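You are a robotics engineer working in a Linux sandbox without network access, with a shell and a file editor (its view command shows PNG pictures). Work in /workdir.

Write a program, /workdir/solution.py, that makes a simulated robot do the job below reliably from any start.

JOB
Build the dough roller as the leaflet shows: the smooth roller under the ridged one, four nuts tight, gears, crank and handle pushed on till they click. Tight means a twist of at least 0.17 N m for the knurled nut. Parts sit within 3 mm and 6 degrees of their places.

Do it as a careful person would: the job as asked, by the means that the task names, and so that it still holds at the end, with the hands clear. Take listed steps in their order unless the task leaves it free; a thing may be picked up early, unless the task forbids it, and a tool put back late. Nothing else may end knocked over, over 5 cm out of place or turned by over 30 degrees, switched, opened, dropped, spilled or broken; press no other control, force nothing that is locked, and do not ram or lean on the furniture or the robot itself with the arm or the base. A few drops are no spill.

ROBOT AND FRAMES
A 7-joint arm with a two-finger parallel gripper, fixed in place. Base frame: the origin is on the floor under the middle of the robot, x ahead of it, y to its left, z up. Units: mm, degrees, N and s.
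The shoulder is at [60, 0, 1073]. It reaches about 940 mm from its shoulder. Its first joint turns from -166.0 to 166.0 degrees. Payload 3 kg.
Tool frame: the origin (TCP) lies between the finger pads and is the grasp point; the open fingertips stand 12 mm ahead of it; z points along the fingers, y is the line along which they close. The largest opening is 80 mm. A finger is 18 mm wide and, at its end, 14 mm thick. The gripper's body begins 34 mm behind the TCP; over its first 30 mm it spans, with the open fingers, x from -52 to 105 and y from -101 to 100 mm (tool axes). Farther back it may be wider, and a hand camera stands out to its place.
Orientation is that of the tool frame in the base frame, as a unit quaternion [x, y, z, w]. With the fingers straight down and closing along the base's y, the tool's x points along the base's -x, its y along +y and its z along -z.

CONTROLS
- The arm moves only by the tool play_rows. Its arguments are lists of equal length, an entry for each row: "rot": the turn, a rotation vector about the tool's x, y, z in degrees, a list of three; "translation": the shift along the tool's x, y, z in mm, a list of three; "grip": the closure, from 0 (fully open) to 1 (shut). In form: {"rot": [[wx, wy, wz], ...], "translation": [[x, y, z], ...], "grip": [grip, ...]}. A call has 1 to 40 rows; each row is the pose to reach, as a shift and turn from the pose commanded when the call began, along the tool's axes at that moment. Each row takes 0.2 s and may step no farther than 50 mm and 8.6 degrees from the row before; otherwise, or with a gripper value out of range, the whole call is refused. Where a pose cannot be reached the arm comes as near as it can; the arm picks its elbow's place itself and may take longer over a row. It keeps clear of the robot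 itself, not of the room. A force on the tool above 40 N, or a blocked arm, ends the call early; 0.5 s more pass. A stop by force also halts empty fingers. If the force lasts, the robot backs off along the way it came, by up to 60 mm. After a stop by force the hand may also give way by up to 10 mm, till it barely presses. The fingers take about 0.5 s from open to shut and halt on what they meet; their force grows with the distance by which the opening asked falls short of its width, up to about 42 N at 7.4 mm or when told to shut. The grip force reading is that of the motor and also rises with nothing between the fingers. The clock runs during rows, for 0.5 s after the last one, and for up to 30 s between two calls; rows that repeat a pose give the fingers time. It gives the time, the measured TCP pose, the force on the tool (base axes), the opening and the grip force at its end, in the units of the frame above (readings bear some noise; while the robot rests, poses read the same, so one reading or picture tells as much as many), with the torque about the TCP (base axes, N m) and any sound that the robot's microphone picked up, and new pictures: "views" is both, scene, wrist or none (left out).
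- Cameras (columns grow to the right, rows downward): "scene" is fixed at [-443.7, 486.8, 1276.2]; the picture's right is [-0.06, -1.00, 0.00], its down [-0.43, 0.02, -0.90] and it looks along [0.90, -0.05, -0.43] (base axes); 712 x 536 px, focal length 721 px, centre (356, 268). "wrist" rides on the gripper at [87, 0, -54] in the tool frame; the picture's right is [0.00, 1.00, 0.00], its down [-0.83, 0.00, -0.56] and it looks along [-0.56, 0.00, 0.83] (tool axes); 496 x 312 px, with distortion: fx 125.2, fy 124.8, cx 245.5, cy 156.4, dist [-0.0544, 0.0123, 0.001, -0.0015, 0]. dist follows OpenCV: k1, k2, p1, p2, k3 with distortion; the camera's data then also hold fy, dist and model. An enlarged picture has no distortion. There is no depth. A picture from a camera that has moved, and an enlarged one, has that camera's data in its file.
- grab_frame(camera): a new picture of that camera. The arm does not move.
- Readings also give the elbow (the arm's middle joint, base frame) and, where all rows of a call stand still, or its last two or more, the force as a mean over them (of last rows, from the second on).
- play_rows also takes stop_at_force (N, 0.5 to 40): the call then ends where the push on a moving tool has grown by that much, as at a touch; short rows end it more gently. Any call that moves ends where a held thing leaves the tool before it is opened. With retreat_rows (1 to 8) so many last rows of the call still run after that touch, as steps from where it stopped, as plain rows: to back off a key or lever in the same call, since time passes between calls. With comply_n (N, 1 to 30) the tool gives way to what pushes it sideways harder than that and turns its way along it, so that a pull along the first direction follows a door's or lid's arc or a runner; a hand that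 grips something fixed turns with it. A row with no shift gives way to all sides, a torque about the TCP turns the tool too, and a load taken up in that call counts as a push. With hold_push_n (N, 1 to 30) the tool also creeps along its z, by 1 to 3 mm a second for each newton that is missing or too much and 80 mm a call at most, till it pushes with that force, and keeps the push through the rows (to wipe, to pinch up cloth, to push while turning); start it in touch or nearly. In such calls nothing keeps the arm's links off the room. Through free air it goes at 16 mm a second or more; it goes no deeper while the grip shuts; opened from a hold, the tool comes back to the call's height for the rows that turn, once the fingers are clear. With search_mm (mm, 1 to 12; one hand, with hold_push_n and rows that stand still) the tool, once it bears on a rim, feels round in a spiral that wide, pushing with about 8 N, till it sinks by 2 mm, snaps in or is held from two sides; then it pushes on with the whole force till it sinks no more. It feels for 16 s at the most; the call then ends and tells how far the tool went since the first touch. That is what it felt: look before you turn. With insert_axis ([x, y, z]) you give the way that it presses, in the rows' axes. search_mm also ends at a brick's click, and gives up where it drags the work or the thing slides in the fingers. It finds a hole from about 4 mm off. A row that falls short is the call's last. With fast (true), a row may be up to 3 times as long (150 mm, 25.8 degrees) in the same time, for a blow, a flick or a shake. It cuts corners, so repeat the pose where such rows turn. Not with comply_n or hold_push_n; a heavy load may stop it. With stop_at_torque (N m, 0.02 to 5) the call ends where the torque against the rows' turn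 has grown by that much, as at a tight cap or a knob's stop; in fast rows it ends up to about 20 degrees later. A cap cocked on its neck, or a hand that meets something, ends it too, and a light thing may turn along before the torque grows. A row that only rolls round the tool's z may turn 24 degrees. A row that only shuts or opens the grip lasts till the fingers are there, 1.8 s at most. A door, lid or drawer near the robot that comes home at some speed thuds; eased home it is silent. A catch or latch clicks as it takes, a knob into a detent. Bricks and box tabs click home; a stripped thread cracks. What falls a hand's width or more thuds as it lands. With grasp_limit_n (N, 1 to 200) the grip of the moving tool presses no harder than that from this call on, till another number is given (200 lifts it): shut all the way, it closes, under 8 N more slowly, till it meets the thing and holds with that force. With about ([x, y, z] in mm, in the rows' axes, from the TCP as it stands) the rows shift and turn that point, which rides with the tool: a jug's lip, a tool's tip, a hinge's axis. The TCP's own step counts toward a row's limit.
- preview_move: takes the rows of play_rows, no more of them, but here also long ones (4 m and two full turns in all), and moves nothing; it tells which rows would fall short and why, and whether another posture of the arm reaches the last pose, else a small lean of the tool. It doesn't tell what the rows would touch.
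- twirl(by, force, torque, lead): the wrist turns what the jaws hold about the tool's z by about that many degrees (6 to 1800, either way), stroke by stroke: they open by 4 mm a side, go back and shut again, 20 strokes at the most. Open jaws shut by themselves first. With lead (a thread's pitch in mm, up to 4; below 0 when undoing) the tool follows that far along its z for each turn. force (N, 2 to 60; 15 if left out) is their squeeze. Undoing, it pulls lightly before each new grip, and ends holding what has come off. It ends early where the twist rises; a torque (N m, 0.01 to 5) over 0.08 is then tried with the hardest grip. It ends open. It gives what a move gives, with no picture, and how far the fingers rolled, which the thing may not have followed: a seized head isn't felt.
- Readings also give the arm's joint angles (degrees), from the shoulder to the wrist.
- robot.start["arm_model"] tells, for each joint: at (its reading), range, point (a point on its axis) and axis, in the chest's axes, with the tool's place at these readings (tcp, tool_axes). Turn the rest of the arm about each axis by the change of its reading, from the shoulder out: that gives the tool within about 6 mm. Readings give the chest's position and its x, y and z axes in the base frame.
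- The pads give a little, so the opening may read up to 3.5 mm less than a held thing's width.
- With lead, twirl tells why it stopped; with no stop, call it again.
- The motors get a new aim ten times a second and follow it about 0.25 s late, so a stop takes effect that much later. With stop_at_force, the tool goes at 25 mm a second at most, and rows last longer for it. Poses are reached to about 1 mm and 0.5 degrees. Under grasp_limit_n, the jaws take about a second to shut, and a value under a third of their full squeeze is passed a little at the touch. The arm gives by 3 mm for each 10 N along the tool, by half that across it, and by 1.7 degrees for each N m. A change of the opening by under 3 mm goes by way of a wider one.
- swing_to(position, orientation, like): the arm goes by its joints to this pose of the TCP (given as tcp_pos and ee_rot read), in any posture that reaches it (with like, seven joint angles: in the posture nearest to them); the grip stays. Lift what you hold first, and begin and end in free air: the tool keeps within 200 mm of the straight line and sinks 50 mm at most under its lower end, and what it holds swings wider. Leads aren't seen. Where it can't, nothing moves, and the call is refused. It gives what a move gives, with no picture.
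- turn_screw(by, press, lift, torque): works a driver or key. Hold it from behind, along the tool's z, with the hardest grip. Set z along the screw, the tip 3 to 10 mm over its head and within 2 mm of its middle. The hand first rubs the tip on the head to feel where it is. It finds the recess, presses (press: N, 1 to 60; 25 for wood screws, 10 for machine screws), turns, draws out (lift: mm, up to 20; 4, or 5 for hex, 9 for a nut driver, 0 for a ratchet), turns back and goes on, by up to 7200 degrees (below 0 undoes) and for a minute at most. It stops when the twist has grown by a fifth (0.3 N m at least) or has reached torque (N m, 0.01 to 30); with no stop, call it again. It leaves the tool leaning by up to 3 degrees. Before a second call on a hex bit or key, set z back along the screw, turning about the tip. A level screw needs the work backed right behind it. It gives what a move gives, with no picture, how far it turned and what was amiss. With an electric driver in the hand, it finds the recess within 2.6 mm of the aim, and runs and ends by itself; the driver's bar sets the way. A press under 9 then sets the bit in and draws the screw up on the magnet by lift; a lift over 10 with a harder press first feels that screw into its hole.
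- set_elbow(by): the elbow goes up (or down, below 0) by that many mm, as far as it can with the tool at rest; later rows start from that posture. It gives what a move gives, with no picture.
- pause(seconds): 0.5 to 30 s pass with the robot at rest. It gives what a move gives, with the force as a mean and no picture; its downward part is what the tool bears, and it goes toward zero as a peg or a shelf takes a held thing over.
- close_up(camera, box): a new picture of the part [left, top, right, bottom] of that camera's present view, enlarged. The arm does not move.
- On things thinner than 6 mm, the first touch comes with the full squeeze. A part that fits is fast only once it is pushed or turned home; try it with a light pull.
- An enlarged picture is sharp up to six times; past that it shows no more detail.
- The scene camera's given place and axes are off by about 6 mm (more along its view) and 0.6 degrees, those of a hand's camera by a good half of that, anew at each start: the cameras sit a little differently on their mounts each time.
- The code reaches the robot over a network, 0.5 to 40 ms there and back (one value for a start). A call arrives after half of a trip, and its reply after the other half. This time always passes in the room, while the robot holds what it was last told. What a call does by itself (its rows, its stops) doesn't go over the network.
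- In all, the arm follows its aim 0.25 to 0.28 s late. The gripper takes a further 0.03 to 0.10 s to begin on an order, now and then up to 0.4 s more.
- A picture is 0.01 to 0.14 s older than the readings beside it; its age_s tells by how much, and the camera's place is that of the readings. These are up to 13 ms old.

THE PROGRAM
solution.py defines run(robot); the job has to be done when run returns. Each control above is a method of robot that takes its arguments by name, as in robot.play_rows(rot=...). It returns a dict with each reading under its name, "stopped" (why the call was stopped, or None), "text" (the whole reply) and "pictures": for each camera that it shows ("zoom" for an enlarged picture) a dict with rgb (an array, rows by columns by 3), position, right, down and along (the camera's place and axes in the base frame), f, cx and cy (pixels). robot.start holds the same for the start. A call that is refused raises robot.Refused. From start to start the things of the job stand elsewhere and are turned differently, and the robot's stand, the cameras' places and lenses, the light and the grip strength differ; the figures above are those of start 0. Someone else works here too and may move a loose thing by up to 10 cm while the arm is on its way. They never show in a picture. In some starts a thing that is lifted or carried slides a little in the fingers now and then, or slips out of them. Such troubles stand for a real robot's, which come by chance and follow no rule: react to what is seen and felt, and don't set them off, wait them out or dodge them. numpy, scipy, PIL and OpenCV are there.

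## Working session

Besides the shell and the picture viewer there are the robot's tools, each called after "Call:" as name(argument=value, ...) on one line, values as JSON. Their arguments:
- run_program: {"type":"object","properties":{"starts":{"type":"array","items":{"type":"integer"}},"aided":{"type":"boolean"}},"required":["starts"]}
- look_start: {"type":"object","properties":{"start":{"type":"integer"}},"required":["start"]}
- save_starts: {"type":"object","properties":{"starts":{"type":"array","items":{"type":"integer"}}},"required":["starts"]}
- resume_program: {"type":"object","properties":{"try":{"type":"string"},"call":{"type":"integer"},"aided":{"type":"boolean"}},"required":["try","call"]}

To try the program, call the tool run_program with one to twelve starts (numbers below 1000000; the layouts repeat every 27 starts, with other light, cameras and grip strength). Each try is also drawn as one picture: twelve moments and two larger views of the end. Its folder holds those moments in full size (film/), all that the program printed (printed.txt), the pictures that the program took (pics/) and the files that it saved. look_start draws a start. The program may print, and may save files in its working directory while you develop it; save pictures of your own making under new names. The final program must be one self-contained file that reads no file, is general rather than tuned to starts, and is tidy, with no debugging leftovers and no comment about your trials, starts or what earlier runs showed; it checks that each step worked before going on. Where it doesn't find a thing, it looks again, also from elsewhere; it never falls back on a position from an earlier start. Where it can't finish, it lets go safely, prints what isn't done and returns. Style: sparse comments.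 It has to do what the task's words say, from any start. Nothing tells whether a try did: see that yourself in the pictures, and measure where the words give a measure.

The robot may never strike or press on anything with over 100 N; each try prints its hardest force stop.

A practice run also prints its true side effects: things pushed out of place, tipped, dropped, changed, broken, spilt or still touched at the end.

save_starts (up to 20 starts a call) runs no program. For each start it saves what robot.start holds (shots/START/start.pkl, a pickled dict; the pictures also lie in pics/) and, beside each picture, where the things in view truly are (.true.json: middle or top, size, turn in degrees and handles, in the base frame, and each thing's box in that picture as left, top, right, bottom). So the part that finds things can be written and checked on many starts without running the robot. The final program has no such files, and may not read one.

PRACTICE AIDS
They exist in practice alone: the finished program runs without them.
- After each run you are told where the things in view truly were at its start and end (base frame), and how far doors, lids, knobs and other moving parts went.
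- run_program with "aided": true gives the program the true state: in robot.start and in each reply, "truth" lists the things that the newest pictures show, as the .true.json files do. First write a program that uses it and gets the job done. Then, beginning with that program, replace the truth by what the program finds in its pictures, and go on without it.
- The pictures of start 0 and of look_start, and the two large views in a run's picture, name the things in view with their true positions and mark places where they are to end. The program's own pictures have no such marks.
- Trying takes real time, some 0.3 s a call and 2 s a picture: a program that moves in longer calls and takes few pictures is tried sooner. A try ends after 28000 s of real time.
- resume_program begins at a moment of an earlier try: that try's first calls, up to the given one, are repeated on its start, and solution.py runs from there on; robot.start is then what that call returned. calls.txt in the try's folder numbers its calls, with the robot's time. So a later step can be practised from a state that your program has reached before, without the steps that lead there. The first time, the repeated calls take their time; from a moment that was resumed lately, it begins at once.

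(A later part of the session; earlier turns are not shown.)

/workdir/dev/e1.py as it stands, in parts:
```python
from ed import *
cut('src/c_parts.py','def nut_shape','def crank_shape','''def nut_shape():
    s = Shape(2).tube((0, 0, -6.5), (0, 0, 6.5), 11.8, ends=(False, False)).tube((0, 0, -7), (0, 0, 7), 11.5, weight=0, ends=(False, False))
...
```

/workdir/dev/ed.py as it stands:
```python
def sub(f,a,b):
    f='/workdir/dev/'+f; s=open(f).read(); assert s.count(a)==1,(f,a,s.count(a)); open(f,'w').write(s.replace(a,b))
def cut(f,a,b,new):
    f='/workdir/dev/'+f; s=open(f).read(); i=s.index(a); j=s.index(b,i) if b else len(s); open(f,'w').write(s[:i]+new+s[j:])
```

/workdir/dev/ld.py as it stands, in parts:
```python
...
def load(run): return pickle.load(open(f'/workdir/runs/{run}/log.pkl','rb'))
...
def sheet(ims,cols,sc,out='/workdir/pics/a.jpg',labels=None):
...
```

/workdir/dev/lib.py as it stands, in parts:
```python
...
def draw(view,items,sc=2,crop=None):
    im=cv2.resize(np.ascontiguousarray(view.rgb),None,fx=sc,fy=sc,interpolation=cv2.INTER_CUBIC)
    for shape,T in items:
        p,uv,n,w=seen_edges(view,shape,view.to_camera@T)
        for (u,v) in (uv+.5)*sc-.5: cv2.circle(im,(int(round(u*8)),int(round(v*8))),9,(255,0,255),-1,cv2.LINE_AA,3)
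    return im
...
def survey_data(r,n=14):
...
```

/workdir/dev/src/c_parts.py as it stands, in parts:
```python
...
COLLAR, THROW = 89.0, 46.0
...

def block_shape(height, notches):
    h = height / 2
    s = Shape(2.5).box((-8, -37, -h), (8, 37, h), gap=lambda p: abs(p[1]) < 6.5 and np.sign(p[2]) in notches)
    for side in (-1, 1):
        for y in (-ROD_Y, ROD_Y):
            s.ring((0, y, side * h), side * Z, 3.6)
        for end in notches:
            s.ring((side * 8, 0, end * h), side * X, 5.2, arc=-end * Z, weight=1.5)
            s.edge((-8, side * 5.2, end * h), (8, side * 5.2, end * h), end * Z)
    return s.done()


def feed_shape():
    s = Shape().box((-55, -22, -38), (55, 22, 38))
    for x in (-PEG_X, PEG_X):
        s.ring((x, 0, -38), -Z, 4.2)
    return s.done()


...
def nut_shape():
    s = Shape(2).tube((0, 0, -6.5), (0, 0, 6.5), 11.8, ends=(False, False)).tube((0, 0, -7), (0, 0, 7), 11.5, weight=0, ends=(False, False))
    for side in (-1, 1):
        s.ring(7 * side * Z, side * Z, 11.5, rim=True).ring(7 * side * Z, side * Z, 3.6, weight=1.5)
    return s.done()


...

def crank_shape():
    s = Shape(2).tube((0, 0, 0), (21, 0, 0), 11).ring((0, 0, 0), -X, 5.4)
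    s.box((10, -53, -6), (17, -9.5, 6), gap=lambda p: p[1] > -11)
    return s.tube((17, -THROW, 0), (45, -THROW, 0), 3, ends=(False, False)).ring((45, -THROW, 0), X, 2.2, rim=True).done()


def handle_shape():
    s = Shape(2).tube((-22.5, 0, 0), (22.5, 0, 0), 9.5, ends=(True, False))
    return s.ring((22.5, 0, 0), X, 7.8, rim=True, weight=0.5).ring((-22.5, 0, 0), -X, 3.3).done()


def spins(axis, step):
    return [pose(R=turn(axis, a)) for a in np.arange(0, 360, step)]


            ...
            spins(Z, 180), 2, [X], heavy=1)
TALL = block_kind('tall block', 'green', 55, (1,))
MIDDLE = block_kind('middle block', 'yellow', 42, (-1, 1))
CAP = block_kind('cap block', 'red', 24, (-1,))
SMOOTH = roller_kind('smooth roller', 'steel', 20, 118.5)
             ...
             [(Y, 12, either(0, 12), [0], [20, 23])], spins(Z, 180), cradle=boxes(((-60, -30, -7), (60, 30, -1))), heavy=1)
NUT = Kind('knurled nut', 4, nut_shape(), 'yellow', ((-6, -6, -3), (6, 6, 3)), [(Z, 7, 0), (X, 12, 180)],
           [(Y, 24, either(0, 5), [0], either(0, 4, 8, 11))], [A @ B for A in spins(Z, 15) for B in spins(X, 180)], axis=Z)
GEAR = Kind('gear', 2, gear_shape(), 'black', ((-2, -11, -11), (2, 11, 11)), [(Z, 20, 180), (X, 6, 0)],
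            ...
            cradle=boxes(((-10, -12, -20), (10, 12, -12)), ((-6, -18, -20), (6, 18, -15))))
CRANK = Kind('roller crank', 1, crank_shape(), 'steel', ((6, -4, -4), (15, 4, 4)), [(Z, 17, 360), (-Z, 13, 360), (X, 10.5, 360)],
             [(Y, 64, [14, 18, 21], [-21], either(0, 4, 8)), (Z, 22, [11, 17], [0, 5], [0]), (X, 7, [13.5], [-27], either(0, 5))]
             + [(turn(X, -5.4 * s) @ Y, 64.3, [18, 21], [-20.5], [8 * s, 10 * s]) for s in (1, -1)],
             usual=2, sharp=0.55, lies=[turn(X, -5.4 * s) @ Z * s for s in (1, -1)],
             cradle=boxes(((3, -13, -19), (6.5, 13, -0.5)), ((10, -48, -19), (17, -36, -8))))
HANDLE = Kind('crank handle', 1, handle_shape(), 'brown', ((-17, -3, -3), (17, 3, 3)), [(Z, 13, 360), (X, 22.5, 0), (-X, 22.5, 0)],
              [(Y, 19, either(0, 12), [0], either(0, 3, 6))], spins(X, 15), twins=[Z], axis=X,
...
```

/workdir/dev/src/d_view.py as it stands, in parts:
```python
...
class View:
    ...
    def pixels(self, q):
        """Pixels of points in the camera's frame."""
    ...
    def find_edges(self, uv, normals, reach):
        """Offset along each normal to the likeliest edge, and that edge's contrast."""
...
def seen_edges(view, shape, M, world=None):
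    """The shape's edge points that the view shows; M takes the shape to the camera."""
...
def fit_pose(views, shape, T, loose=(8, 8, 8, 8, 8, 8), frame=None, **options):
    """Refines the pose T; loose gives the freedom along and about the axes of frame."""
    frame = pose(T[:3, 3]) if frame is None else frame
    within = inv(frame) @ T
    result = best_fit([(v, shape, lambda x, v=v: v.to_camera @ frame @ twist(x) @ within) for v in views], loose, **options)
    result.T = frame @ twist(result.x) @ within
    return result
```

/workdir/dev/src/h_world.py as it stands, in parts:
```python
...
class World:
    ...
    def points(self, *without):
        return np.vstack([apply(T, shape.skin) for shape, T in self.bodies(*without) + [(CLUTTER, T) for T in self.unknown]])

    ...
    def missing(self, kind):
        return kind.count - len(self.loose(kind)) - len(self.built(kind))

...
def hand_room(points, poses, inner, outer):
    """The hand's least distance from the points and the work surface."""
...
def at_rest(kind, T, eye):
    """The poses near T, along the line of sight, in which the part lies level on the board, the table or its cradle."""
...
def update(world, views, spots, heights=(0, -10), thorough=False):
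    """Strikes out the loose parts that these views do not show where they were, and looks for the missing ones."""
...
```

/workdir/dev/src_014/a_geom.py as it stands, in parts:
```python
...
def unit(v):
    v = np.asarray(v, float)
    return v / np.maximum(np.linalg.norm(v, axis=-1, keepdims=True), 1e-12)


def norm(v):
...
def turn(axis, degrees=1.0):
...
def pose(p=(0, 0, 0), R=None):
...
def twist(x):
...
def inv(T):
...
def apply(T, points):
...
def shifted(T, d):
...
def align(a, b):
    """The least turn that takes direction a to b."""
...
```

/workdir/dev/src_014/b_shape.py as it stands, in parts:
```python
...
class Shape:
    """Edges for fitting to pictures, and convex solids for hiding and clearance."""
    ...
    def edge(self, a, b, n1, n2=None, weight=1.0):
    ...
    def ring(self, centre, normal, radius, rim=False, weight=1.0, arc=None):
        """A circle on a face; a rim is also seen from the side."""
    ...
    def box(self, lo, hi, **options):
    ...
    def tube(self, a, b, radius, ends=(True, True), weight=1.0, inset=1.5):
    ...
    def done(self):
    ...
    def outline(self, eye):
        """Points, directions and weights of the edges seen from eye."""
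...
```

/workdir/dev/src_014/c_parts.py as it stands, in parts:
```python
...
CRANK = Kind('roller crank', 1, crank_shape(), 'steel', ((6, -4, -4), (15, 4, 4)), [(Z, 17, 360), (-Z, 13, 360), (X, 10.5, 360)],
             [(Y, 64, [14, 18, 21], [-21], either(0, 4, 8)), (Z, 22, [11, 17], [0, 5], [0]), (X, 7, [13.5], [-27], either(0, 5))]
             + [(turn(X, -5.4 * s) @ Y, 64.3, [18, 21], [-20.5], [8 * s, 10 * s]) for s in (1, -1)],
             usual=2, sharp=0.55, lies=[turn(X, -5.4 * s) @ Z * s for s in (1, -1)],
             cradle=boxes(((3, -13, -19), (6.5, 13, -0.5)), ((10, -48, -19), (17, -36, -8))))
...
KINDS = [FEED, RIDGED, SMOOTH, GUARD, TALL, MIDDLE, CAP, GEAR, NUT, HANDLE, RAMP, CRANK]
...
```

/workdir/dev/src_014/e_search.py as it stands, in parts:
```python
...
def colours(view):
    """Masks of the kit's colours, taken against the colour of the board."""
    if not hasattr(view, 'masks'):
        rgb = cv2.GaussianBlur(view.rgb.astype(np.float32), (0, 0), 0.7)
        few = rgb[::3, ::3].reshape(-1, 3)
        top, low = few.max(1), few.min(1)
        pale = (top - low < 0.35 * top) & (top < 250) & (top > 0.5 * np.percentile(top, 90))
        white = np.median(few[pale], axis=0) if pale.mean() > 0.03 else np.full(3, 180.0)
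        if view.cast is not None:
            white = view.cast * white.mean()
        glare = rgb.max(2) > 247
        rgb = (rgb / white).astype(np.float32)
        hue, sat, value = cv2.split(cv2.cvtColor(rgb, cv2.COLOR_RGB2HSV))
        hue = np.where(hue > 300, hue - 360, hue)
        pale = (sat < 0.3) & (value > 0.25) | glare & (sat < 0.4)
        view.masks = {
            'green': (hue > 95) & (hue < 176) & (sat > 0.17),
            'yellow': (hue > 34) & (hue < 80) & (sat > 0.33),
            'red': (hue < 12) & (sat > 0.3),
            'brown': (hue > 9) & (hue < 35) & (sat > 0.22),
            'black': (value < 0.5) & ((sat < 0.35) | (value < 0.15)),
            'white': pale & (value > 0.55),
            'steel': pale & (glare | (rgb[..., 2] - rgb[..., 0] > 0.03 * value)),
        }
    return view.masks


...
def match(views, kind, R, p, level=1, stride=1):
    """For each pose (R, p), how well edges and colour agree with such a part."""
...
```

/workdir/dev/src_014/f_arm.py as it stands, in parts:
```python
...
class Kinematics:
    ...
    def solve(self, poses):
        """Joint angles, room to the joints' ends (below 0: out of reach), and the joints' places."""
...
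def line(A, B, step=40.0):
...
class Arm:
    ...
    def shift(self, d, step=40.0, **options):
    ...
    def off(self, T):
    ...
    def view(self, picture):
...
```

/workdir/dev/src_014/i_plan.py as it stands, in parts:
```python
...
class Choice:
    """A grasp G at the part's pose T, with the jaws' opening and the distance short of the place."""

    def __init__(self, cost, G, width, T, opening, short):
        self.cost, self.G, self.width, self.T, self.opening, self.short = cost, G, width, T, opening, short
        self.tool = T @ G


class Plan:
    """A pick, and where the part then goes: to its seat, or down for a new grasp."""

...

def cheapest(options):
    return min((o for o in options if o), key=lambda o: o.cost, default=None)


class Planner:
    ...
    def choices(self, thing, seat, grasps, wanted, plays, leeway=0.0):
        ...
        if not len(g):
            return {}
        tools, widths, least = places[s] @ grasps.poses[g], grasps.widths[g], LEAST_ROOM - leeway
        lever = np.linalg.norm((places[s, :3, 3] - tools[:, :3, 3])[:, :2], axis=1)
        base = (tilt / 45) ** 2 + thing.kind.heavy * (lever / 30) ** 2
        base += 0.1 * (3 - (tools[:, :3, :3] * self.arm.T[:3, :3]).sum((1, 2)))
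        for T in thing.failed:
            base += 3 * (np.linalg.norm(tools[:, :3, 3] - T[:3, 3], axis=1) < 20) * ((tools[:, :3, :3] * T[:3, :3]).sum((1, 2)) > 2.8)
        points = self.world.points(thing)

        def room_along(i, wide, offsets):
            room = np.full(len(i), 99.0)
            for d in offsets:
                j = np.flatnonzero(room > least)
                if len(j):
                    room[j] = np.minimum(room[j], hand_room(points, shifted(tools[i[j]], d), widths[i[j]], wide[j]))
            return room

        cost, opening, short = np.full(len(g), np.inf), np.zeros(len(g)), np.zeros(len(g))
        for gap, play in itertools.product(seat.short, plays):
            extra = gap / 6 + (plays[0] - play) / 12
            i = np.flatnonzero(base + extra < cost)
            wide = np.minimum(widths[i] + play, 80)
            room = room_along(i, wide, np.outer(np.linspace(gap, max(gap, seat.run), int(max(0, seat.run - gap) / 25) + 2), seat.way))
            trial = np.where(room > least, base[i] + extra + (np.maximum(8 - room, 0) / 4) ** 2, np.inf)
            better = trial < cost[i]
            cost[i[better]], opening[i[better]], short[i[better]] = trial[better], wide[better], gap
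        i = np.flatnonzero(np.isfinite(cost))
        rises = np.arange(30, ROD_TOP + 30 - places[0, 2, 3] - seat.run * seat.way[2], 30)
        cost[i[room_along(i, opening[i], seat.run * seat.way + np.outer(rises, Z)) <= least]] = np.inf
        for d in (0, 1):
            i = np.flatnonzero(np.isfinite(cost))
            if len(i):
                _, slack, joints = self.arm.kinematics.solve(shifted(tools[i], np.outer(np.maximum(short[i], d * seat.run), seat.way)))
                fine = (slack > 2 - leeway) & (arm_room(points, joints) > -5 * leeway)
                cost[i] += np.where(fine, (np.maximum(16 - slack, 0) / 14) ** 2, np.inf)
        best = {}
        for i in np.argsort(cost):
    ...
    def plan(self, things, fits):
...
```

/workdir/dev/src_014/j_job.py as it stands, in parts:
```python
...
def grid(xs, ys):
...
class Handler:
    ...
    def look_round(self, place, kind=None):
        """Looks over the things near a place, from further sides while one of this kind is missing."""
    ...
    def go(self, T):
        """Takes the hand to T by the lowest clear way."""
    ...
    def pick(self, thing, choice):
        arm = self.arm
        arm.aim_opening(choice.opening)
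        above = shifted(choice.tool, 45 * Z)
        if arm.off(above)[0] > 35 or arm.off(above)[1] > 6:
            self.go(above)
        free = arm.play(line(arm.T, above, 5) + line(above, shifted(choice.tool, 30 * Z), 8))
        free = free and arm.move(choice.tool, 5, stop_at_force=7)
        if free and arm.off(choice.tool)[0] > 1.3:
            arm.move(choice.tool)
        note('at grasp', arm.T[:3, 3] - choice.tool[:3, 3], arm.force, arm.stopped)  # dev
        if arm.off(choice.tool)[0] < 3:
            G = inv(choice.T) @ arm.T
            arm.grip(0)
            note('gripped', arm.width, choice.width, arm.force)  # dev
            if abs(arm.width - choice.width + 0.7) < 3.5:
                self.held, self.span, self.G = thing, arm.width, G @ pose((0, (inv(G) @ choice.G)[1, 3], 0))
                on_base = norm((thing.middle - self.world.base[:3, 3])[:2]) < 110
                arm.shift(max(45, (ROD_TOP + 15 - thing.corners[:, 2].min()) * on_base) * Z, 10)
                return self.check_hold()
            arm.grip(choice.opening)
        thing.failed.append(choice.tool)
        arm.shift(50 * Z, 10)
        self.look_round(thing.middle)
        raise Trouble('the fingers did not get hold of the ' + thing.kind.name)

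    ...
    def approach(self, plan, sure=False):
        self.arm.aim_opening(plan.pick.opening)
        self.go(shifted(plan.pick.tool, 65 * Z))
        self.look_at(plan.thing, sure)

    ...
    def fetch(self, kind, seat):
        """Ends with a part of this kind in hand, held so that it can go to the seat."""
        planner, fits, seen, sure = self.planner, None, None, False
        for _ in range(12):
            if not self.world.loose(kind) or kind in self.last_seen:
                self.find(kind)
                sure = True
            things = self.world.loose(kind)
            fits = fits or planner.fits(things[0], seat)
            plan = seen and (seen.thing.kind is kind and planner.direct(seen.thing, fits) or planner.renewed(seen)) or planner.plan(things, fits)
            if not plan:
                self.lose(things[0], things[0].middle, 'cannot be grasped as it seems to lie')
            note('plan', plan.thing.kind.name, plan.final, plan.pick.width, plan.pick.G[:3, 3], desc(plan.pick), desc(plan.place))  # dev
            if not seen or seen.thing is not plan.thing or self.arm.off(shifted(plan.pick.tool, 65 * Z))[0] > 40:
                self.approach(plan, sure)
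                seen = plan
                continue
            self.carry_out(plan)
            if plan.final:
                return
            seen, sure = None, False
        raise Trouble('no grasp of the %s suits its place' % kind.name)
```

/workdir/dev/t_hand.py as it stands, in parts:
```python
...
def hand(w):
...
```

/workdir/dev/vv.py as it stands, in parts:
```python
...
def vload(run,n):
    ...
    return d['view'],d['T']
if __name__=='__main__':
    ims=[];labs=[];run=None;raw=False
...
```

```bash
cd /workdir/dev; python t11.py gear,crank,handle,guard,roller | cut -c1-150 | head -70; python vv.py 3 0.4 014_start1 386r 410r 014_start0 253r
```

```text
0 117 smooth r old 0.74 new 0.73 p0.91 [ -19.75 -158.75   22.09] mv [ 0.47  1.54 -0.16] up [ 0. -0.  1.] 1.6s
0 175 ridged r old 0.96 new 0.96 p0.91 [ 225.72 -158.46   22.13] mv [ 0.7   1.72 -0.17] up [-0. -0.  1.] 0.2s
0 235 guard pl old 0.90 new 0.90 p0.91 [-289.63  -24.55    7.01] mv [ 0.6   1.05 -0.17] up [ 0. -0.  1.] 0.2s
0 432 gear old 0.80 new 0.80 p0.91 [275.2   17.81  20.02] mv [-0.76  1.41 -1.19] up [0. 0. 1.] 1.2s
0 459 gear old 0.69 new 0.76 p0.91 [275.79 -57.11  20.06] mv [-0.27  1.26 -1.02] up [-0. -0.  1.] 1.2s
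0 486 roller c old 0.77 new 0.77 p0.67 [333.83  11.08  18.98] mv [-1.35  1.49 -0.13] up [-0. -0.  1.] 1.6s
0 500 roller c old 0.75 new 0.75 p0.91 [-390.58 -138.73   10.93] mv [-0.58  1.28 -0.03] up [-0.    0.09  1.  ] 2.2s
0 527 crank ha old 0.91 new 0.90 p0.91 [368.57 -93.77  14.97] mv [0.11 0.98 0.01] up [0. 0. 1.] 0.1s
1 91 smooth r old 0.82 new 0.82 p0.91 [ -20.15 -160.02   22.  ] mv [ 0.13 -0.13  0.01] up [ 0. -0.  1.] 2.2s
1 148 ridged r old 0.92 new 0.92 p0.91 [ 225.42 -160.09   22.08] mv [ 0.67 -0.01  0.12] up [-0. -0.  1.] 0.2s
1 207 guard pl old 0.94 new 0.94 p0.91 [-289.28  -25.59    6.91] mv [ 0.83 -0.13  0.15] up [-0.  0.  1.] 0.2s
1 305 guard pl old 0.93 new 0.93 p0.91 [-289.86  -25.74    6.89] mv [-0.56 -0.14 -0.11] up [ 0. -0.  1.] 0.2s
1 413 gear old 0.77 new 0.75 p0.91 [276.3   16.71  20.  ] mv [ 0.56  0.02 -1.11] up [ 0. -0.  1.] 1.2s
1 468 gear old 0.70 new 0.76 p0.91 [276.37 -58.9   19.98] mv [ 0.49 -0.67 -0.19] up [ 0. -0.  1.] 1.2s
1 492 roller c old 0.77 new 0.59 p0.61 [333.5    8.97  18.87] mv [-1.4  -0.69  0.01] up [-0.  0.  1.] 1.7s
1 506 roller c old 0.71 new 0.65 p0.91 [-190.05 -158.26   10.94] mv [-0.05  1.74 -0.02] up [-0.    0.09  1.  ] 1.8s
1 511 roller c old 0.69 new 0.62 p0.91 [-189.95 -158.46   11.06] mv [-0.33 -0.31  0.13] up [0.   0.09 1.  ] 1.9s
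1 540 crank ha old 0.93 new 0.87 p0.91 [369.11 -95.07  14.98] mv [ 1.49 -0.29  0.06] up [0. 0. 1.] 0.1s
3 174 guard pl old 0.93 new 0.93 p0.91 [-289.86  -24.27    7.04] mv [ 0.04  1.6  -0.26] up [-0. -0.  1.] 0.2s
5 109 smooth r old 0.73 new 0.73 p0.91 [ -19.8  -159.34   22.  ] mv [ 0.73  0.97 -0.06] up [ 0. -0.  1.] 2.3s
5 167 ridged r old 0.92 new 0.92 p0.91 [ 225.63 -159.17   22.04] mv [ 1.07  0.73 -0.12] up [-0. -0.  1.] 0.2s
5 226 guard pl old 0.92 new 0.92 p0.91 [-289.74  -25.31    6.87] mv [ 0.84  0.45 -0.08] up [ 0. -0.  1.] 0.2s
5 245 gear old 0.78 new 0.83 p0.88 [275.56 -57.53  20.02] mv [-0.26  0.68 -0.8 ] up [0. 0. 1.] 1.2s
5 270 gear old 0.68 new 0.76 p0.91 [275.74  17.63  20.04] mv [-0.1   0.67 -0.04] up [-0. -0.  1.] 1.3s
5 294 roller c old 0.73 new 0.73 p0.71 [334.35  11.14  18.92] mv [-0.59  1.32  0.08] up [-0.  0.  1.] 1.6s
5 308 roller c old 0.65 new 0.62 p0.91 [-189.53 -139.75   10.87] mv [ 0.46  0.25 -0.1 ] up [-0.    0.09  1.  ] 1.8s
5 313 roller c old 0.64 new 0.57 p0.91 [-189.61 -139.79   10.99] mv [0.27 4.96 0.04] up [0.   0.09 1.  ] 1.6s
6 137 smooth r old 0.88 new 0.88 p0.91 [ -20.22 -159.63   22.01] mv [-0.01  0.33 -0.03] up [ 0. -0.  1.] 0.2s
6 212 ridged r old 0.95 new 0.95 p0.91 [ 225.46 -159.68   22.01] mv [0.5  0.16 0.06] up [ 0. -0.  1.] 0.2s
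6 274 guard pl old 0.89 new 0.90 p0.91 [-290.28  -25.35    6.93] mv [-0.1   0.03 -0.14] up [ 0. -0.  1.] 0.3s
6 326 gear old 0.83 new 0.79 p0.88 [275.33 -57.95  19.98] mv [-0.6   0.18 -0.1 ] up [-0.  0.  1.] 1.1s
6 351 gear old 0.75 new 0.76 p0.91 [276.06  16.85  19.94] mv [ 0.01 -0.04 -0.18] up [0. 0. 1.] 1.1s
6 393 roller c old 0.78 new 0.60 p0.67 [339.52   9.95  11.  ] mv [ 4.5   0.19 -7.87] up [ 0. -0.  1.] 1.5s
6 405 roller c old 0.46 new 0.40 p0.91 [-205.57 -145.25   10.94] mv [-0.46 -3.62 -0.07] up [ 0.    0.09 -1.  ] 1.5s
6 410 roller c old 0.45 new 0.40 p0.91 [-205.98 -144.48   10.94] mv [-1.39 -2.66 -0.02] up [ 0.    0.09 -1.  ] 2.2s
7 147 smooth r old 0.86 new 0.86 p0.91 [ -20.11 -159.58   22.1 ] mv [0.04 1.   0.  ] up [-0. -0.  1.] 2.1s
7 208 ridged r old 0.91 new 0.91 p0.91 [ 225.43 -159.76   22.04] mv [0.4  1.   0.04] up [-0. -0.  1.] 0.2s
7 241 ridged r old 0.90 new 0.89 p0.91 [ 226.95 -159.31   21.97] mv [ 1.53  0.45 -0.04] up [ 0. -0.  1.] 0.3s
7 341 guard pl old 0.97 new 0.89 p0.91 [-290.07  -25.42    7.03] mv [ 0.01  0.64 -0.35] up [0. 0. 1.] 0.2s
7 793 gear old 0.74 new 0.70 p0.88 [275.37 -57.81  20.02] mv [-0.54  0.81 -1.08] up [-0.  0.  1.] 1.3s
7 847 gear old 0.71 new 0.75 p0.91 [276.08  17.28  19.97] mv [ 0.05  0.96 -0.14] up [-0. -0.  1.] 1.4s
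7 872 roller c old 0.70 new 0.57 p0.91 [337.11  11.45  10.99] mv [ 2.06  2.07 -7.79] up [0.   0.09 1.  ] 2.1s
7 901 crank ha old 0.89 new 0.89 p0.91 [368.91 -94.18  14.95] mv [1.03 0.93 0.02] up [0. 0. 1.] 0.2s
8 81 smooth r old 0.74 new 0.74 p0.91 [ -20.7  -159.65   22.01] mv [-0.37  0.45  0.12] up [-0.  0.  1.] 2.9s
8 140 ridged r old 0.92 new 0.92 p0.91 [ 225.38 -159.47   21.96] mv [0.53 0.5  0.11] up [0. 0. 1.] 0.3s
8 198 guard pl old 0.91 new 0.91 p0.91 [-290.12  -25.34    6.94] mv [ 0.2   0.19 -0.21] up [ 0. -0.  1.] 0.2s
8 434 gear old 0.80 new 0.77 p0.88 [275.83  17.21  19.98] mv [-0.19  0.17  0.1 ] up [0. 0. 1.] 1.5s
8 460 gear old 0.74 new 0.75 p0.91 [276.49 -58.    19.93] mv [ 0.35  0.28 -0.05] up [0. 0. 1.] 1.7s
8 485 roller c old 0.74 new 0.66 p0.91 [333.91  10.06  19.02] mv [-1.01  0.27  0.36] up [-0. -0.  1.] 2.5s
8 509 crank ha old 0.86 new 0.85 p0.91 [365.24 -94.57  14.97] mv [-4.03 -0.47  5.45] up [0. 0. 1.] 1.6s
8 519 crank ha old 0.80 new 0.80 p0.91 [367.27 -94.49  14.98] mv [1.97 0.07 0.06] up [-0. -0.  1.] 1.5s
```

View /workdir/pics/a.jpg

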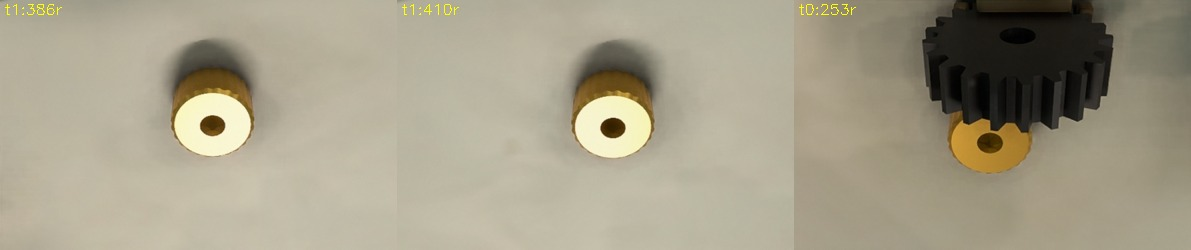

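```bash
cd /workdir/dev; python - <<'E'
from vv import *
ims=[]
for run,n in (('014_start6',393),('014_start7',872),('014_start1',506),('014_start5',308),('014_start7',882),('014_start8',532)):
    v,T=vload(run,n)
    if n==532:
        T=[P for a,P,g in pickle.load(open(f'/workdir/runs/{run}/v{n:04d}.pkl','rb'))['blockers'] if a=='roller crank'][0]
    v.blockers=v.blockers[:1]
    f=fit_pose([v],CRANK.shape,T,(3,3,3,3,3,3),reaches=(2,1.5,1,.7),tries=10)
    print(f.share,f.T[:3,3],f.T[2,:3])
    ims.append(draw(v,[(CRANK.shape,f.T)],3)[100:800,250:1250])
sheet(ims,2,0.85)
v,T=vload('014_start1',386); print(v.rgb[170:175,255:262].reshape(-1,3)[:3], v.rgb[140,265],v.cast)
E
```

```text
0.7576431206632761 [334.16  10.06  16.77] [-0.02 -0.04  1.  ]
0.6882052498453525 [335.07  10.07  16.37] [-0.01 -0.02  1.  ]
0.733411257725442 [-187.04 -157.78    3.01] [ 0.02 -0.01  1.  ]
0.6920650499230276 [-186.41 -139.78    3.21] [0.02 0.02 1.  ]
0.7199714980286929 [141.61  -0.71  70.02] [0.02 0.69 0.73]
0.8763726924655624 [96.46 -0.37 69.12] [0.01 0.75 0.66]
[[249 245 208]
 [249 245 210]
 [250 245 212]] [250 246 208] [1.07 1.03 0.91]
```

View /workdir/pics/a.jpg

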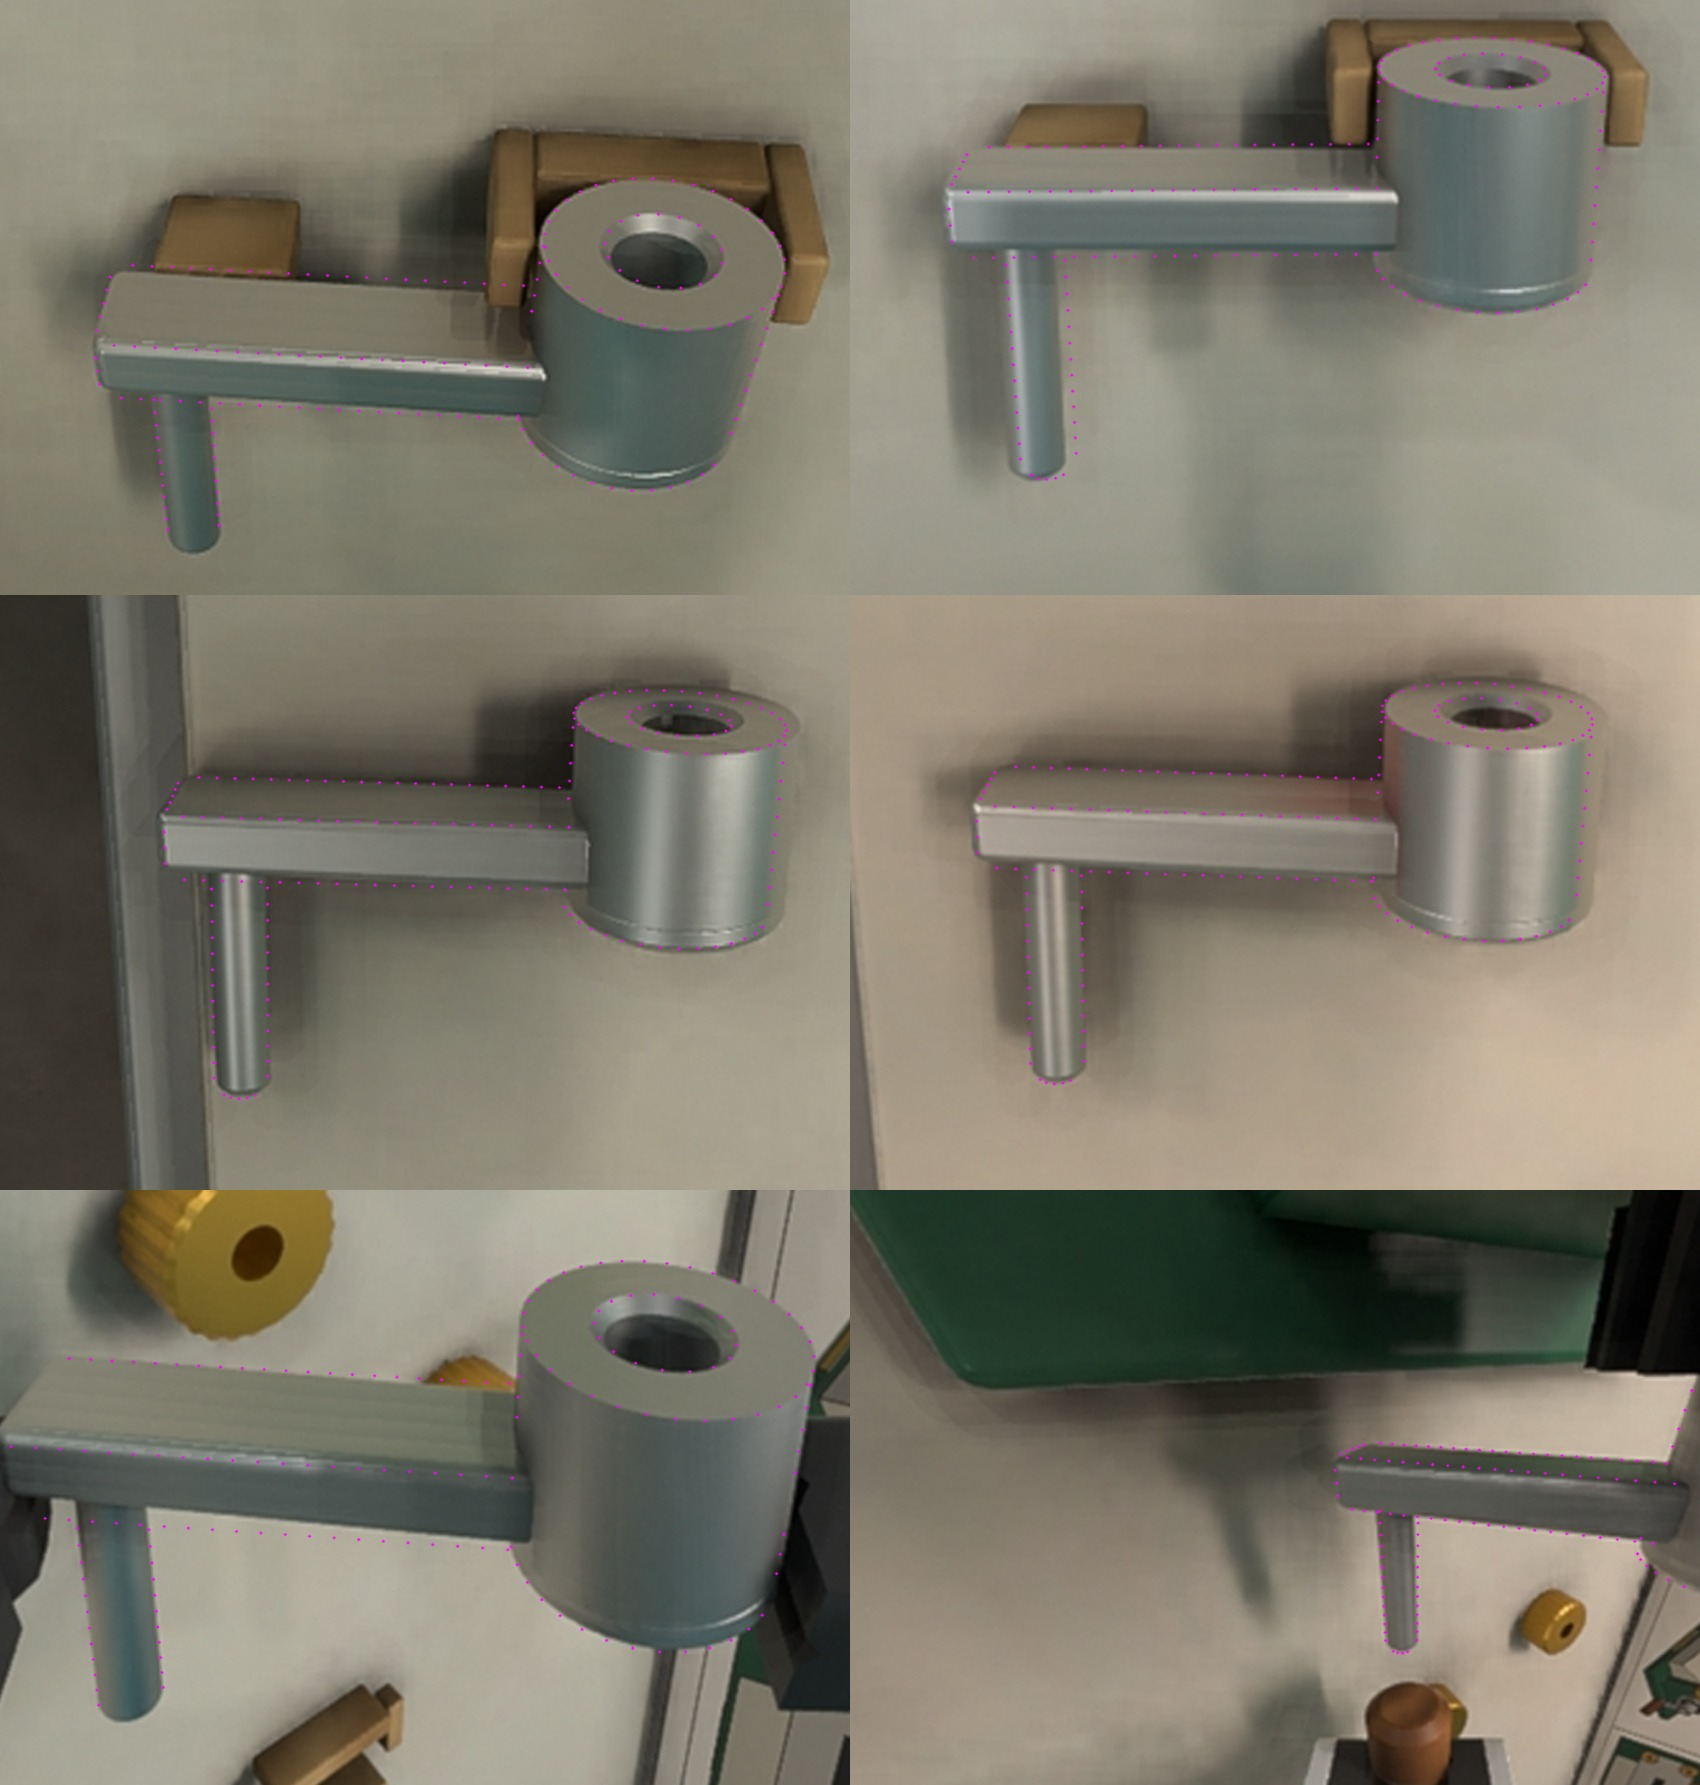

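```bash
cd /workdir/dev; cat > t12.py <<'E'
from vv import *
import time
L=[('0',486,'c'),('1',492,'c'),('5',294,'c'),('6',393,'c'),('7',872,'c'),('8',485,'c'),('0',500,'b'),('1',506,'b'),('5',308,'b'),('7',882,'h'),('8',493,'h'),('5',322,'h'),('7',898,'i'),('8',506,'i')]
V=[]
for s,n,m in L:
    v,T=vload('014_start'+s,n); v.blockers=v.blockers[:1]
    if m in 'cb':
        z=19 if m=='c' else 11; d=T[:3,3]-v.eye; p=v.eye+d*(z-v.eye[2])/d[2]
        up=Z if m=='c' else CRANK.lies[0]
        T=pose(p,align(T[:3,:3]@up,Z)@T[:3,:3])
    V.append([v,T,m])
def shape(P):
    x0,x1,h,end,throw,tip,hub,r,rb,rp,rt=P
    s=Shape(2).tube((0,0,0),(hub,0,0),r).ring((0,0,0),-X,rb)
    s.box((x0,-end,-h),(x1,-9.5,h),gap=lambda p:p[1]>-11)
    return s.tube((x1,-throw,0),(tip,-throw,0),rp,ends=(False,False)).ring((tip,-throw,0),X,rt,rim=True).done()
P=np.array([10.3,16.5,5.8,53,46,45,21,11,5.4,3,2.2])
loose={'c':(3,3,.2,1,.5,5),'b':(3,3,.1,.2,.2,5),'h':(1.5,1,1.5,2,2,2),'i':(2,2,1,2,2,2)}
for it,reach in enumerate((1.5,1.2,1,.8,.7,.6,.5,.5)):
    sh=shape(P); rows=[]; out=[]
    H=np.diag(np.full(len(P),1.0)); g=np.zeros(len(P))
    for e in V:
        v,T,m=e
        f=fit_pose([v],sh,T,loose[m],reaches=(2,1.5,1,reach)); out.append(f.share)
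        M=v.to_camera@f.T; pts,uv,nr,w=seen_edges(v,sh,M)
        px=max(1.5,reach*v.focal[0]/np.median(apply(M,pts)[:,2])); off,con=v.find_edges(uv,nr,px)
        w=w*np.clip((con-.8)/4,0,1)/(1+(off/max(.5*px,.7))**2)**2
        Jp=[]
        for k in range(len(P)):
            Q=P.copy(); Q[k]+=.02; p2=shape(Q).outline(inv(M)[:3,3])[0]
            d,j=cKDTree(p2).query(pts); Jp.append(np.where(d<.1,((v.pixels(apply(M,p2[j]))-uv)*nr).sum(1)/.02,0))
        Jp=np.array(Jp).T; fr=pose(f.T[:3,3])
        Jx=np.array([((v.pixels(apply(v.to_camera@fr@twist(d)@inv(fr)@f.T,pts))-uv)*nr).sum(1)/.01 for d in .01*np.eye(6)]).T
        sc=(3/ (v.focal[0]/np.median(apply(M,pts)[:,2])))**2/4; w=w*min(sc,.25)
        A=(Jx.T*w)@Jx+np.diag(np.array(loose[m],float)**-2); B=(Jx.T*w)@Jp
        H+=(Jp.T*w)@Jp-B.T@np.linalg.solve(A,B); g+=Jp.T@(w*off)-B.T@np.linalg.solve(A,Jx.T@(w*off)-f.x/np.array(loose[m])**2)
    P+=np.linalg.solve(H,g); print(P,np.mean(out))
print(np.array(out))
sh=shape(P)
for v,T,m in V[:9]:
    f=fit_pose([v],sh,T,loose[m],reaches=(2,1.5,1,.7));g=fit_pose([v],sh,f.T,(5,5,4,4,4,5),reaches=(2,1.5,1,.7)); print(m,f.T[:3,3],f.T[2,:3],'%.2f %.2f'%(f.share,g.share),g.T[2,3],g.T[2,:3])
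E
python t12.py | cut -c1-150
```

```text
[10.46 16.43  5.68 52.76 46.08 44.95 20.36 11.02  5.53  2.91  2.21] 0.7735701276862537
[10.46 16.4   5.62 52.66 46.05 44.94 20.21 11.03  5.54  2.92  2.24] 0.8866159754599697
[10.45 16.37  5.6  52.65 46.05 44.89 20.16 11.04  5.54  2.93  2.27] 0.8962625416525718
[10.45 16.36  5.6  52.64 46.07 44.86 20.13 11.04  5.54  2.94  2.32] 0.9002246187460609
[10.45 16.36  5.6  52.65 46.07 44.8  20.12 11.04  5.55  2.95  2.39] 0.898777433790672
[10.45 16.37  5.6  52.65 46.08 44.72 20.12 11.04  5.56  2.95  2.48] 0.8985435379994579
[10.45 16.41  5.6  52.64 46.08 44.67 20.13 11.04  5.56  2.96  2.54] 0.8968543034503886
[10.44 16.48  5.58 52.64 46.09 44.62 20.14 11.04  5.55  2.96  2.6 ] 0.8973874384291649
[0.92 0.94 0.88 0.9  0.82 0.9  0.87 0.84 0.84 0.95 0.95 0.97 0.89 0.89]
c [333.93  11.02  19.08] [ 0.   -0.01  1.  ] 0.92 0.92 19.700321462375964 [-0. -0.  1.]
c [333.48   8.95  18.91] [-0.  0.  1.] 0.94 0.95 18.282139376370175 [-0. -0.  1.]
c [335.11  10.97  19.06] [ 0. -0.  1.] 0.87 0.86 19.540137082766694 [ 0.01 -0.    1.  ]
c [332.66   9.39  18.89] [-0.    0.01  1.  ] 0.91 0.93 18.049741057760624 [-0.   -0.01  1.  ]
c [334.29   9.8   19.02] [-0. -0.  1.] 0.84 0.83 19.177907752173425 [-0.01 -0.01  1.  ]
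c [333.92  10.14  18.97] [-0.    0.01  1.  ] 0.91 0.91 18.394622819605452 [-0.01 -0.01  1.  ]
b [-390.63 -138.63   11.  ] [-0.    0.09  1.  ] 0.86 0.87 10.816524213547808 [-0.    0.09  1.  ]
b [-190.04 -158.31   11.  ] [0.   0.09 1.  ] 0.82 0.84 10.603452527683041 [0.01 0.09 1.  ]
b [-189.52 -139.92   11.  ] [0.   0.09 1.  ] 0.84 0.85 10.597906026275005 [0.01 0.09 1.  ]
```

```bash
cd /workdir/dev; cat > t13.py <<'E'
from vv import *
import re,glob
KN={k.name:k for k in KINDS}
def gather(name,most=24):
    V=[]
    for f in sorted(glob.glob('/workdir/runs/014*/log.txt')):
        run=f.split('/')[-2]; first=False
        for l in open(f):
            if 'gripped' in l: first=True
            m=re.match(r'\[(\d+) .*\] (look|hold) %s (\S+) (.*)'%name,l)
            if not m or float(m[3])<.7: continue
            v,T=vload(run,int(m[1])); v.blockers=v.blockers[:1]
            if m[2]=='look':
                R=at_rest(KN[name],T,v.eye)
                if R and abs(T[0,3])<400 and T[1,3]>-175: V.append([v,min(R,key=lambda P:norm(P-T)),'b',None])
            elif first:
                first=False; x=np.array(m[4].split(']')[0].strip('[').split(),float); A=v.hand[0][:3,:3]
                if norm(x[:3])<2.5: V.append([v,pose(T[:3,3]-A@x[:3],turn(-A@x[3:])@T[:3,:3]),'h',v.hand[0]])
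    return V[:most]
def calibrate_shape(shape,P,V,loose={'b':(3,3,.2,.2,.2,5),'h':(.5,.7,.5,1,1.5,1)}):
    P=np.array(P,float)
    for it,reach in enumerate((1.2,1,.8,.7,.6)):
        sh=shape(P); out=[]; xs=[]; H=np.diag(np.full(len(P),1.0)); g=np.zeros(len(P)); alt=[shape(P+.02*e) for e in np.eye(len(P))]
        for v,T,m,fr in V:
            f=fit_pose([v],sh,T,loose[m],fr,reaches=(2,1.5,1,reach)); out.append(f.share)
            if m=='h': xs.append(fit_pose([v],sh,T,(2,.7,2,1,3,1),fr,reaches=(2,1.5,1,.7,.5)).x)
            M=v.to_camera@f.T; pts,uv,nr,w=seen_edges(v,sh,M); k=v.focal[0]/np.median(apply(M,pts)[:,2])
            px=max(1.5,reach*k); off,con=v.find_edges(uv,nr,px)
            w=w*np.clip((con-.8)/4,0,1)/(1+(off/max(.5*px,.7))**2)**2*min(9/k**2/4,.25); Jp=[]
            for a in alt:
                p2=a.outline(inv(M)[:3,3])[0]; d,j=cKDTree(p2).query(pts); Jp.append(np.where(d<.1,((v.pixels(apply(M,p2[j]))-uv)*nr).sum(1)/.02,0))
            Jp=np.array(Jp).T; F=pose(f.T[:3,3]) if fr is None else fr
            Jx=np.array([((v.pixels(apply(v.to_camera@F@twist(d)@inv(F)@f.T,pts))-uv)*nr).sum(1)/.01 for d in .01*np.eye(6)]).T
            A=(Jx.T*w)@Jx+np.diag(np.array(loose[m],float)**-2); B=(Jx.T*w)@Jp
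            H+=(Jp.T*w)@Jp-B.T@np.linalg.solve(A,B); g+=Jp.T@(w*off)-B.T@np.linalg.solve(A,Jx.T@(w*off)-f.x/np.array(loose[m])**2)
        if it in(0,4): print(P,'%.3f'%np.mean(out),'hold',np.mean(xs,0),np.std(xs,0)[:3],len(xs),len(V))
        P+=np.linalg.solve(H,g)
def block(height,notches):
    def f(P):
        hx,hy,dh,rh,rn,sp=P; h=height/2+dh
        s = Shape(2.5).box((-hx, -hy, -h), (hx, hy, h), gap=lambda p: abs(p[1]) < 6.5 and np.sign(p[2]) in notches)
        h=height/2
        for side in (-1, 1):
            for y in (-sp, sp): s.ring((0, y, side * h), side * Z, rh)
            for end in notches:
                s.ring((side * 8, 0, end * h), side * X, rn, arc=-end * Z, weight=1.5)
                s.edge((-8, side * rn, end * h), (8, side * rn, end * h), end * Z)
        return s.done()
    return f
def handle(P):
    a,b,r,rt,rb,c=P
    s = Shape(2).tube((-a, 0, 0), (c, 0, 0), r, ends=(True, False))
    return s.ring((b, 0, 0), X, rt, rim=True, weight=0.5).ring((-a, 0, 0), -X, rb).done()
if __name__=='__main__':
    for n,h,no in (('cap block',24,(-1,)),('tall block',55,(1,)),('middle block',42,(-1,1))):
        calibrate_shape(block(h,no),[8,37,0,3.6,5.2,27],gather(n,30))
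    calibrate_shape(handle,[22.5,22.5,9.5,7.8,3.3,22.5],gather('crank handle'))
E
python t13.py | cut -c1-170
```

```text
[ 8.  37.   0.   3.6  5.2 27. ] 0.955 hold [-0.68 -0.13  0.13  0.   -0.32 -0.09] [0.47 0.35 0.32] 14 26
[ 7.9  36.93 -0.2   3.83  5.36 27.09] 0.987 hold [ 0.11 -0.2  -0.42 -0.01 -0.31 -0.06] [0.25 0.38 0.27] 14 26
[ 8.  37.   0.   3.6  5.2 27. ] 0.959 hold [-0.32 -0.1  -0.03  0.02 -0.14  0.08] [0.19 0.34 0.42] 13 20
[ 7.87 36.9  -0.08  3.84  5.37 27.1 ] 0.988 hold [ 0.01 -0.09 -0.35  0.03  0.03  0.08] [0.19 0.35 0.37] 13 20
[ 8.  37.   0.   3.6  5.2 27. ] 0.908 hold [-0.17 -0.19  0.05 -0.06 -0.06  0.04] [0.32 0.31 0.39] 14 22
[ 7.89 36.91 -0.11  3.86  5.38 27.1 ] 0.955 hold [ 0.15 -0.21 -0.27 -0.06  0.03  0.02] [0.32 0.35 0.38] 14 22
[22.5 22.5  9.5  7.8  3.3 22.5] 0.816 hold [-0.21 -0.2  -0.83  0.04 -0.3   0.1 ] [0.64 0.32 0.58] 4 9
[22.81 22.1   9.48  7.64  3.6  22.5 ] 0.893 hold [-0.44 -0.2  -0.85  0.04  0.08  0.1 ] [0.43 0.33 0.52] 4 9
```

```bash
cd /workdir/dev; cat > e2.py <<'E'
from ed import *
cut('src/c_parts.py','def block_shape','def feed_shape','''def block_shape(height, notches):
    h = height / 2 - 0.13
    s = Shape(2.5).box((-7.9, -36.9, -h), (7.9, 36.9, h), gap=lambda p: abs(p[1]) < 6.5 and np.sign(p[2]) in notches)
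    for side in (-1, 1):
        for y in (-27.1, 27.1):
            s.ring((0, y, side * height / 2), side * Z, 3.85)
        for end in notches:
            s.ring((side * 8, 0, end * height / 2), side * X, 5.37, arc=-end * Z, weight=1.5)
            s.edge((-8, side * 5.37, end * height / 2), (8, side * 5.37, end * height / 2), end * Z)
    return s.done()


''')
cut('src/c_parts.py','def crank_shape','def spins','''def crank_shape():
    s = Shape(2).tube((0, 0, 0), (20.1, 0, 0), 11).ring((0, 0, 0), -X, 5.55)
    s.box((10.45, -52.65, -5.6), (16.4, -9.5, 5.6), gap=lambda p: p[1] > -11)
    return s.tube((16.4, -THROW, 0), (44.7, -THROW, 0), 2.95, ends=(False, False)).ring((44.7, -THROW, 0), X, 2.5, rim=True).done()


def handle_shape():
    s = Shape(2).tube((-22.7, 0, 0), (22.5, 0, 0), 9.5, ends=(True, False))
    return s.ring((22.2, 0, 0), X, 7.65, rim=True, weight=0.5).ring((-22.7, 0, 0), -X, 3.6).done()


''')
sub('src/c_parts.py',"nut_shape(), 'yellow'","nut_shape(), 'brass'")
sub('src/c_parts.py',"for B in spins(X, 180)], axis=Z)","for B in spins(X, 180)], axis=Z, sharp=0.6)")
sub('src/c_parts.py',"[(Z, 17, 360), (-Z, 13, 360), (X, 10.5, 360)]","[(Z, 19, 360), (-Z, 13, 360), (X, 10.5, 360)]")
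sub('src/c_parts.py',"usual=2, sharp=0.55, lies","usual=2, sharp=0.6, lies")
sub('src/c_parts.py',"[(Z, 13, 360), (X, 22.5, 0)","[(Z, 15, 360), (X, 22.5, 0)")
sub('src/e_search.py',"""        view.masks = {
""","""        yellow = (hue > 34) & (hue < 80) & (sat > 0.33)
        view.masks = {
""")
sub('src/e_search.py',"""            'yellow': (hue > 34) & (hue < 80) & (sat > 0.33),
""","""            'yellow': yellow,
            'brass': yellow | bright & (value > 1.15) & (hue < 120),
""")
sub('src/e_search.py',"glare = rgb.max(2) > 247","glare, bright = rgb.max(2) > 247, rgb.max(2) > 230")
# planner: the fingers come in along their own planes
sub('src/i_plan.py','''    """A grasp G at the part's pose T, with the jaws' opening and the distance short of the place."""

    def __init__(self, cost, G, width, T, opening, short):
        self.cost, self.G, self.width, self.T, self.opening, self.short = cost, G, width, T, opening, short
        self.tool = T @ G
''','''    """A grasp G at the part's pose T, with the jaws' opening and the distance short of the place."""

    def __init__(self, cost, G, width, T, opening, short):
        self.cost, self.G, self.width, self.T, self.opening, self.short = cost, G, width, T, opening, short
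        self.tool = T @ G

    def above(self, distance):
        return shifted(self.tool, distance * between_fingers(Z, self.tool))
''')
sub('src/i_plan.py','''def cheapest(options):''','''def between_fingers(way, tools):
    """The direction nearest to this way that runs along the pads."""
    closing = tools[..., :3, 1]
    return unit(way - (closing @ way)[..., None] * closing)


def cheapest(options):''')
sub('src/i_plan.py','''        def room_along(i, wide, offsets):
            room = np.full(len(i), 99.0)
            for d in offsets:
                j = np.flatnonzero(room > least)
                if len(j):
                    room[j] = np.minimum(room[j], hand_room(points, shifted(tools[i[j]], d), widths[i[j]], wide[j]))
            return room
''','''        def room_along(i, wide, distances, rises=(0,)):
            room = np.full(len(i), 99.0)
            for distance, rise in itertools.product(distances, rises):
                j = np.flatnonzero(room > least)
                if len(j):
                    poses = shifted(tools[i[j]], distance * ways[i[j]] + rise * Z)
                    room[j] = np.minimum(room[j], hand_room(points, poses, widths[i[j]], wide[j]))
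            return room
''')
sub('src/i_plan.py',"        points = self.world.points(thing)\n\n        def room_along","        points, ways = self.world.points(thing), between_fingers(seat.way, tools)\n\n        def room_along")
sub('src/i_plan.py',"np.outer(np.linspace(gap, max(gap, seat.run), int(max(0, seat.run - gap) / 25) + 2), seat.way))","np.linspace(gap, max(gap, seat.run), int(max(0, seat.run - gap) / 25) + 2))")
sub('src/i_plan.py',"seat.run * seat.way + np.outer(rises, Z)) <= least]]","[seat.run], rises) <= least]]")
sub('src/j_job.py',"""        above = shifted(choice.tool, 45 * Z)
""","""        above = choice.above(45)
""")
sub('src/j_job.py',"line(above, shifted(choice.tool, 30 * Z), 8))","line(above, choice.above(30), 8))")
sub('src/j_job.py',"""        arm.shift(50 * Z, 10)
        self.look_round(thing.middle)""","""        arm.shift(50 * between_fingers(Z, arm.T), 10)
        self.look_round(thing.middle)""")
sub('src/j_job.py',"self.go(shifted(plan.pick.tool, 65 * Z))","self.go(plan.pick.above(65))")
sub('src/j_job.py',"self.arm.off(shifted(plan.pick.tool, 65 * Z))[0] > 40","self.arm.off(plan.pick.above(65))[0] > 40")
E
python e2.py; cat > mkthings.py <<'E'
import sys,time
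from lib import *
import lib
lib.note=lambda *a:None
for r in sys.argv[1:]:
    t=time.time(); views,frame=survey_data(r,40); w=World()
    update(w,views,grid((-600,540),(-250,270)))
    miss=[k.name for k in KINDS if w.missing(k)]
    if miss: update(w,views,grid((-600,540),(-250,270)),thorough=True)
    pickle.dump([(t.kind.name,t.T) for t in w.things],open(f'/tmp/things_{r}.pkl','wb'))
    odd=[(t.kind.name,np.round(t.T[:3,3]).tolist(),np.round(t.T[2,:3],2).tolist()) for t in w.things if np.abs(t.T[2,:3]).max()<.997]
    print(r,len(views),'%.0fs'%(time.time()-t),'missing',miss,[k.name for k in KINDS if w.missing(k)],len(w.cradles),odd,flush=True)
E
(python mkthings.py 014_start{0,1,3,5,6,7,8} > /tmp/mk1.txt 2>&1 &) ; (python mkthings.py 008_start{2,9,11,14,17,19} > /tmp/mk2.txt 2>&1 &) ; sleep 1; echo ok
```

```text
ok
```

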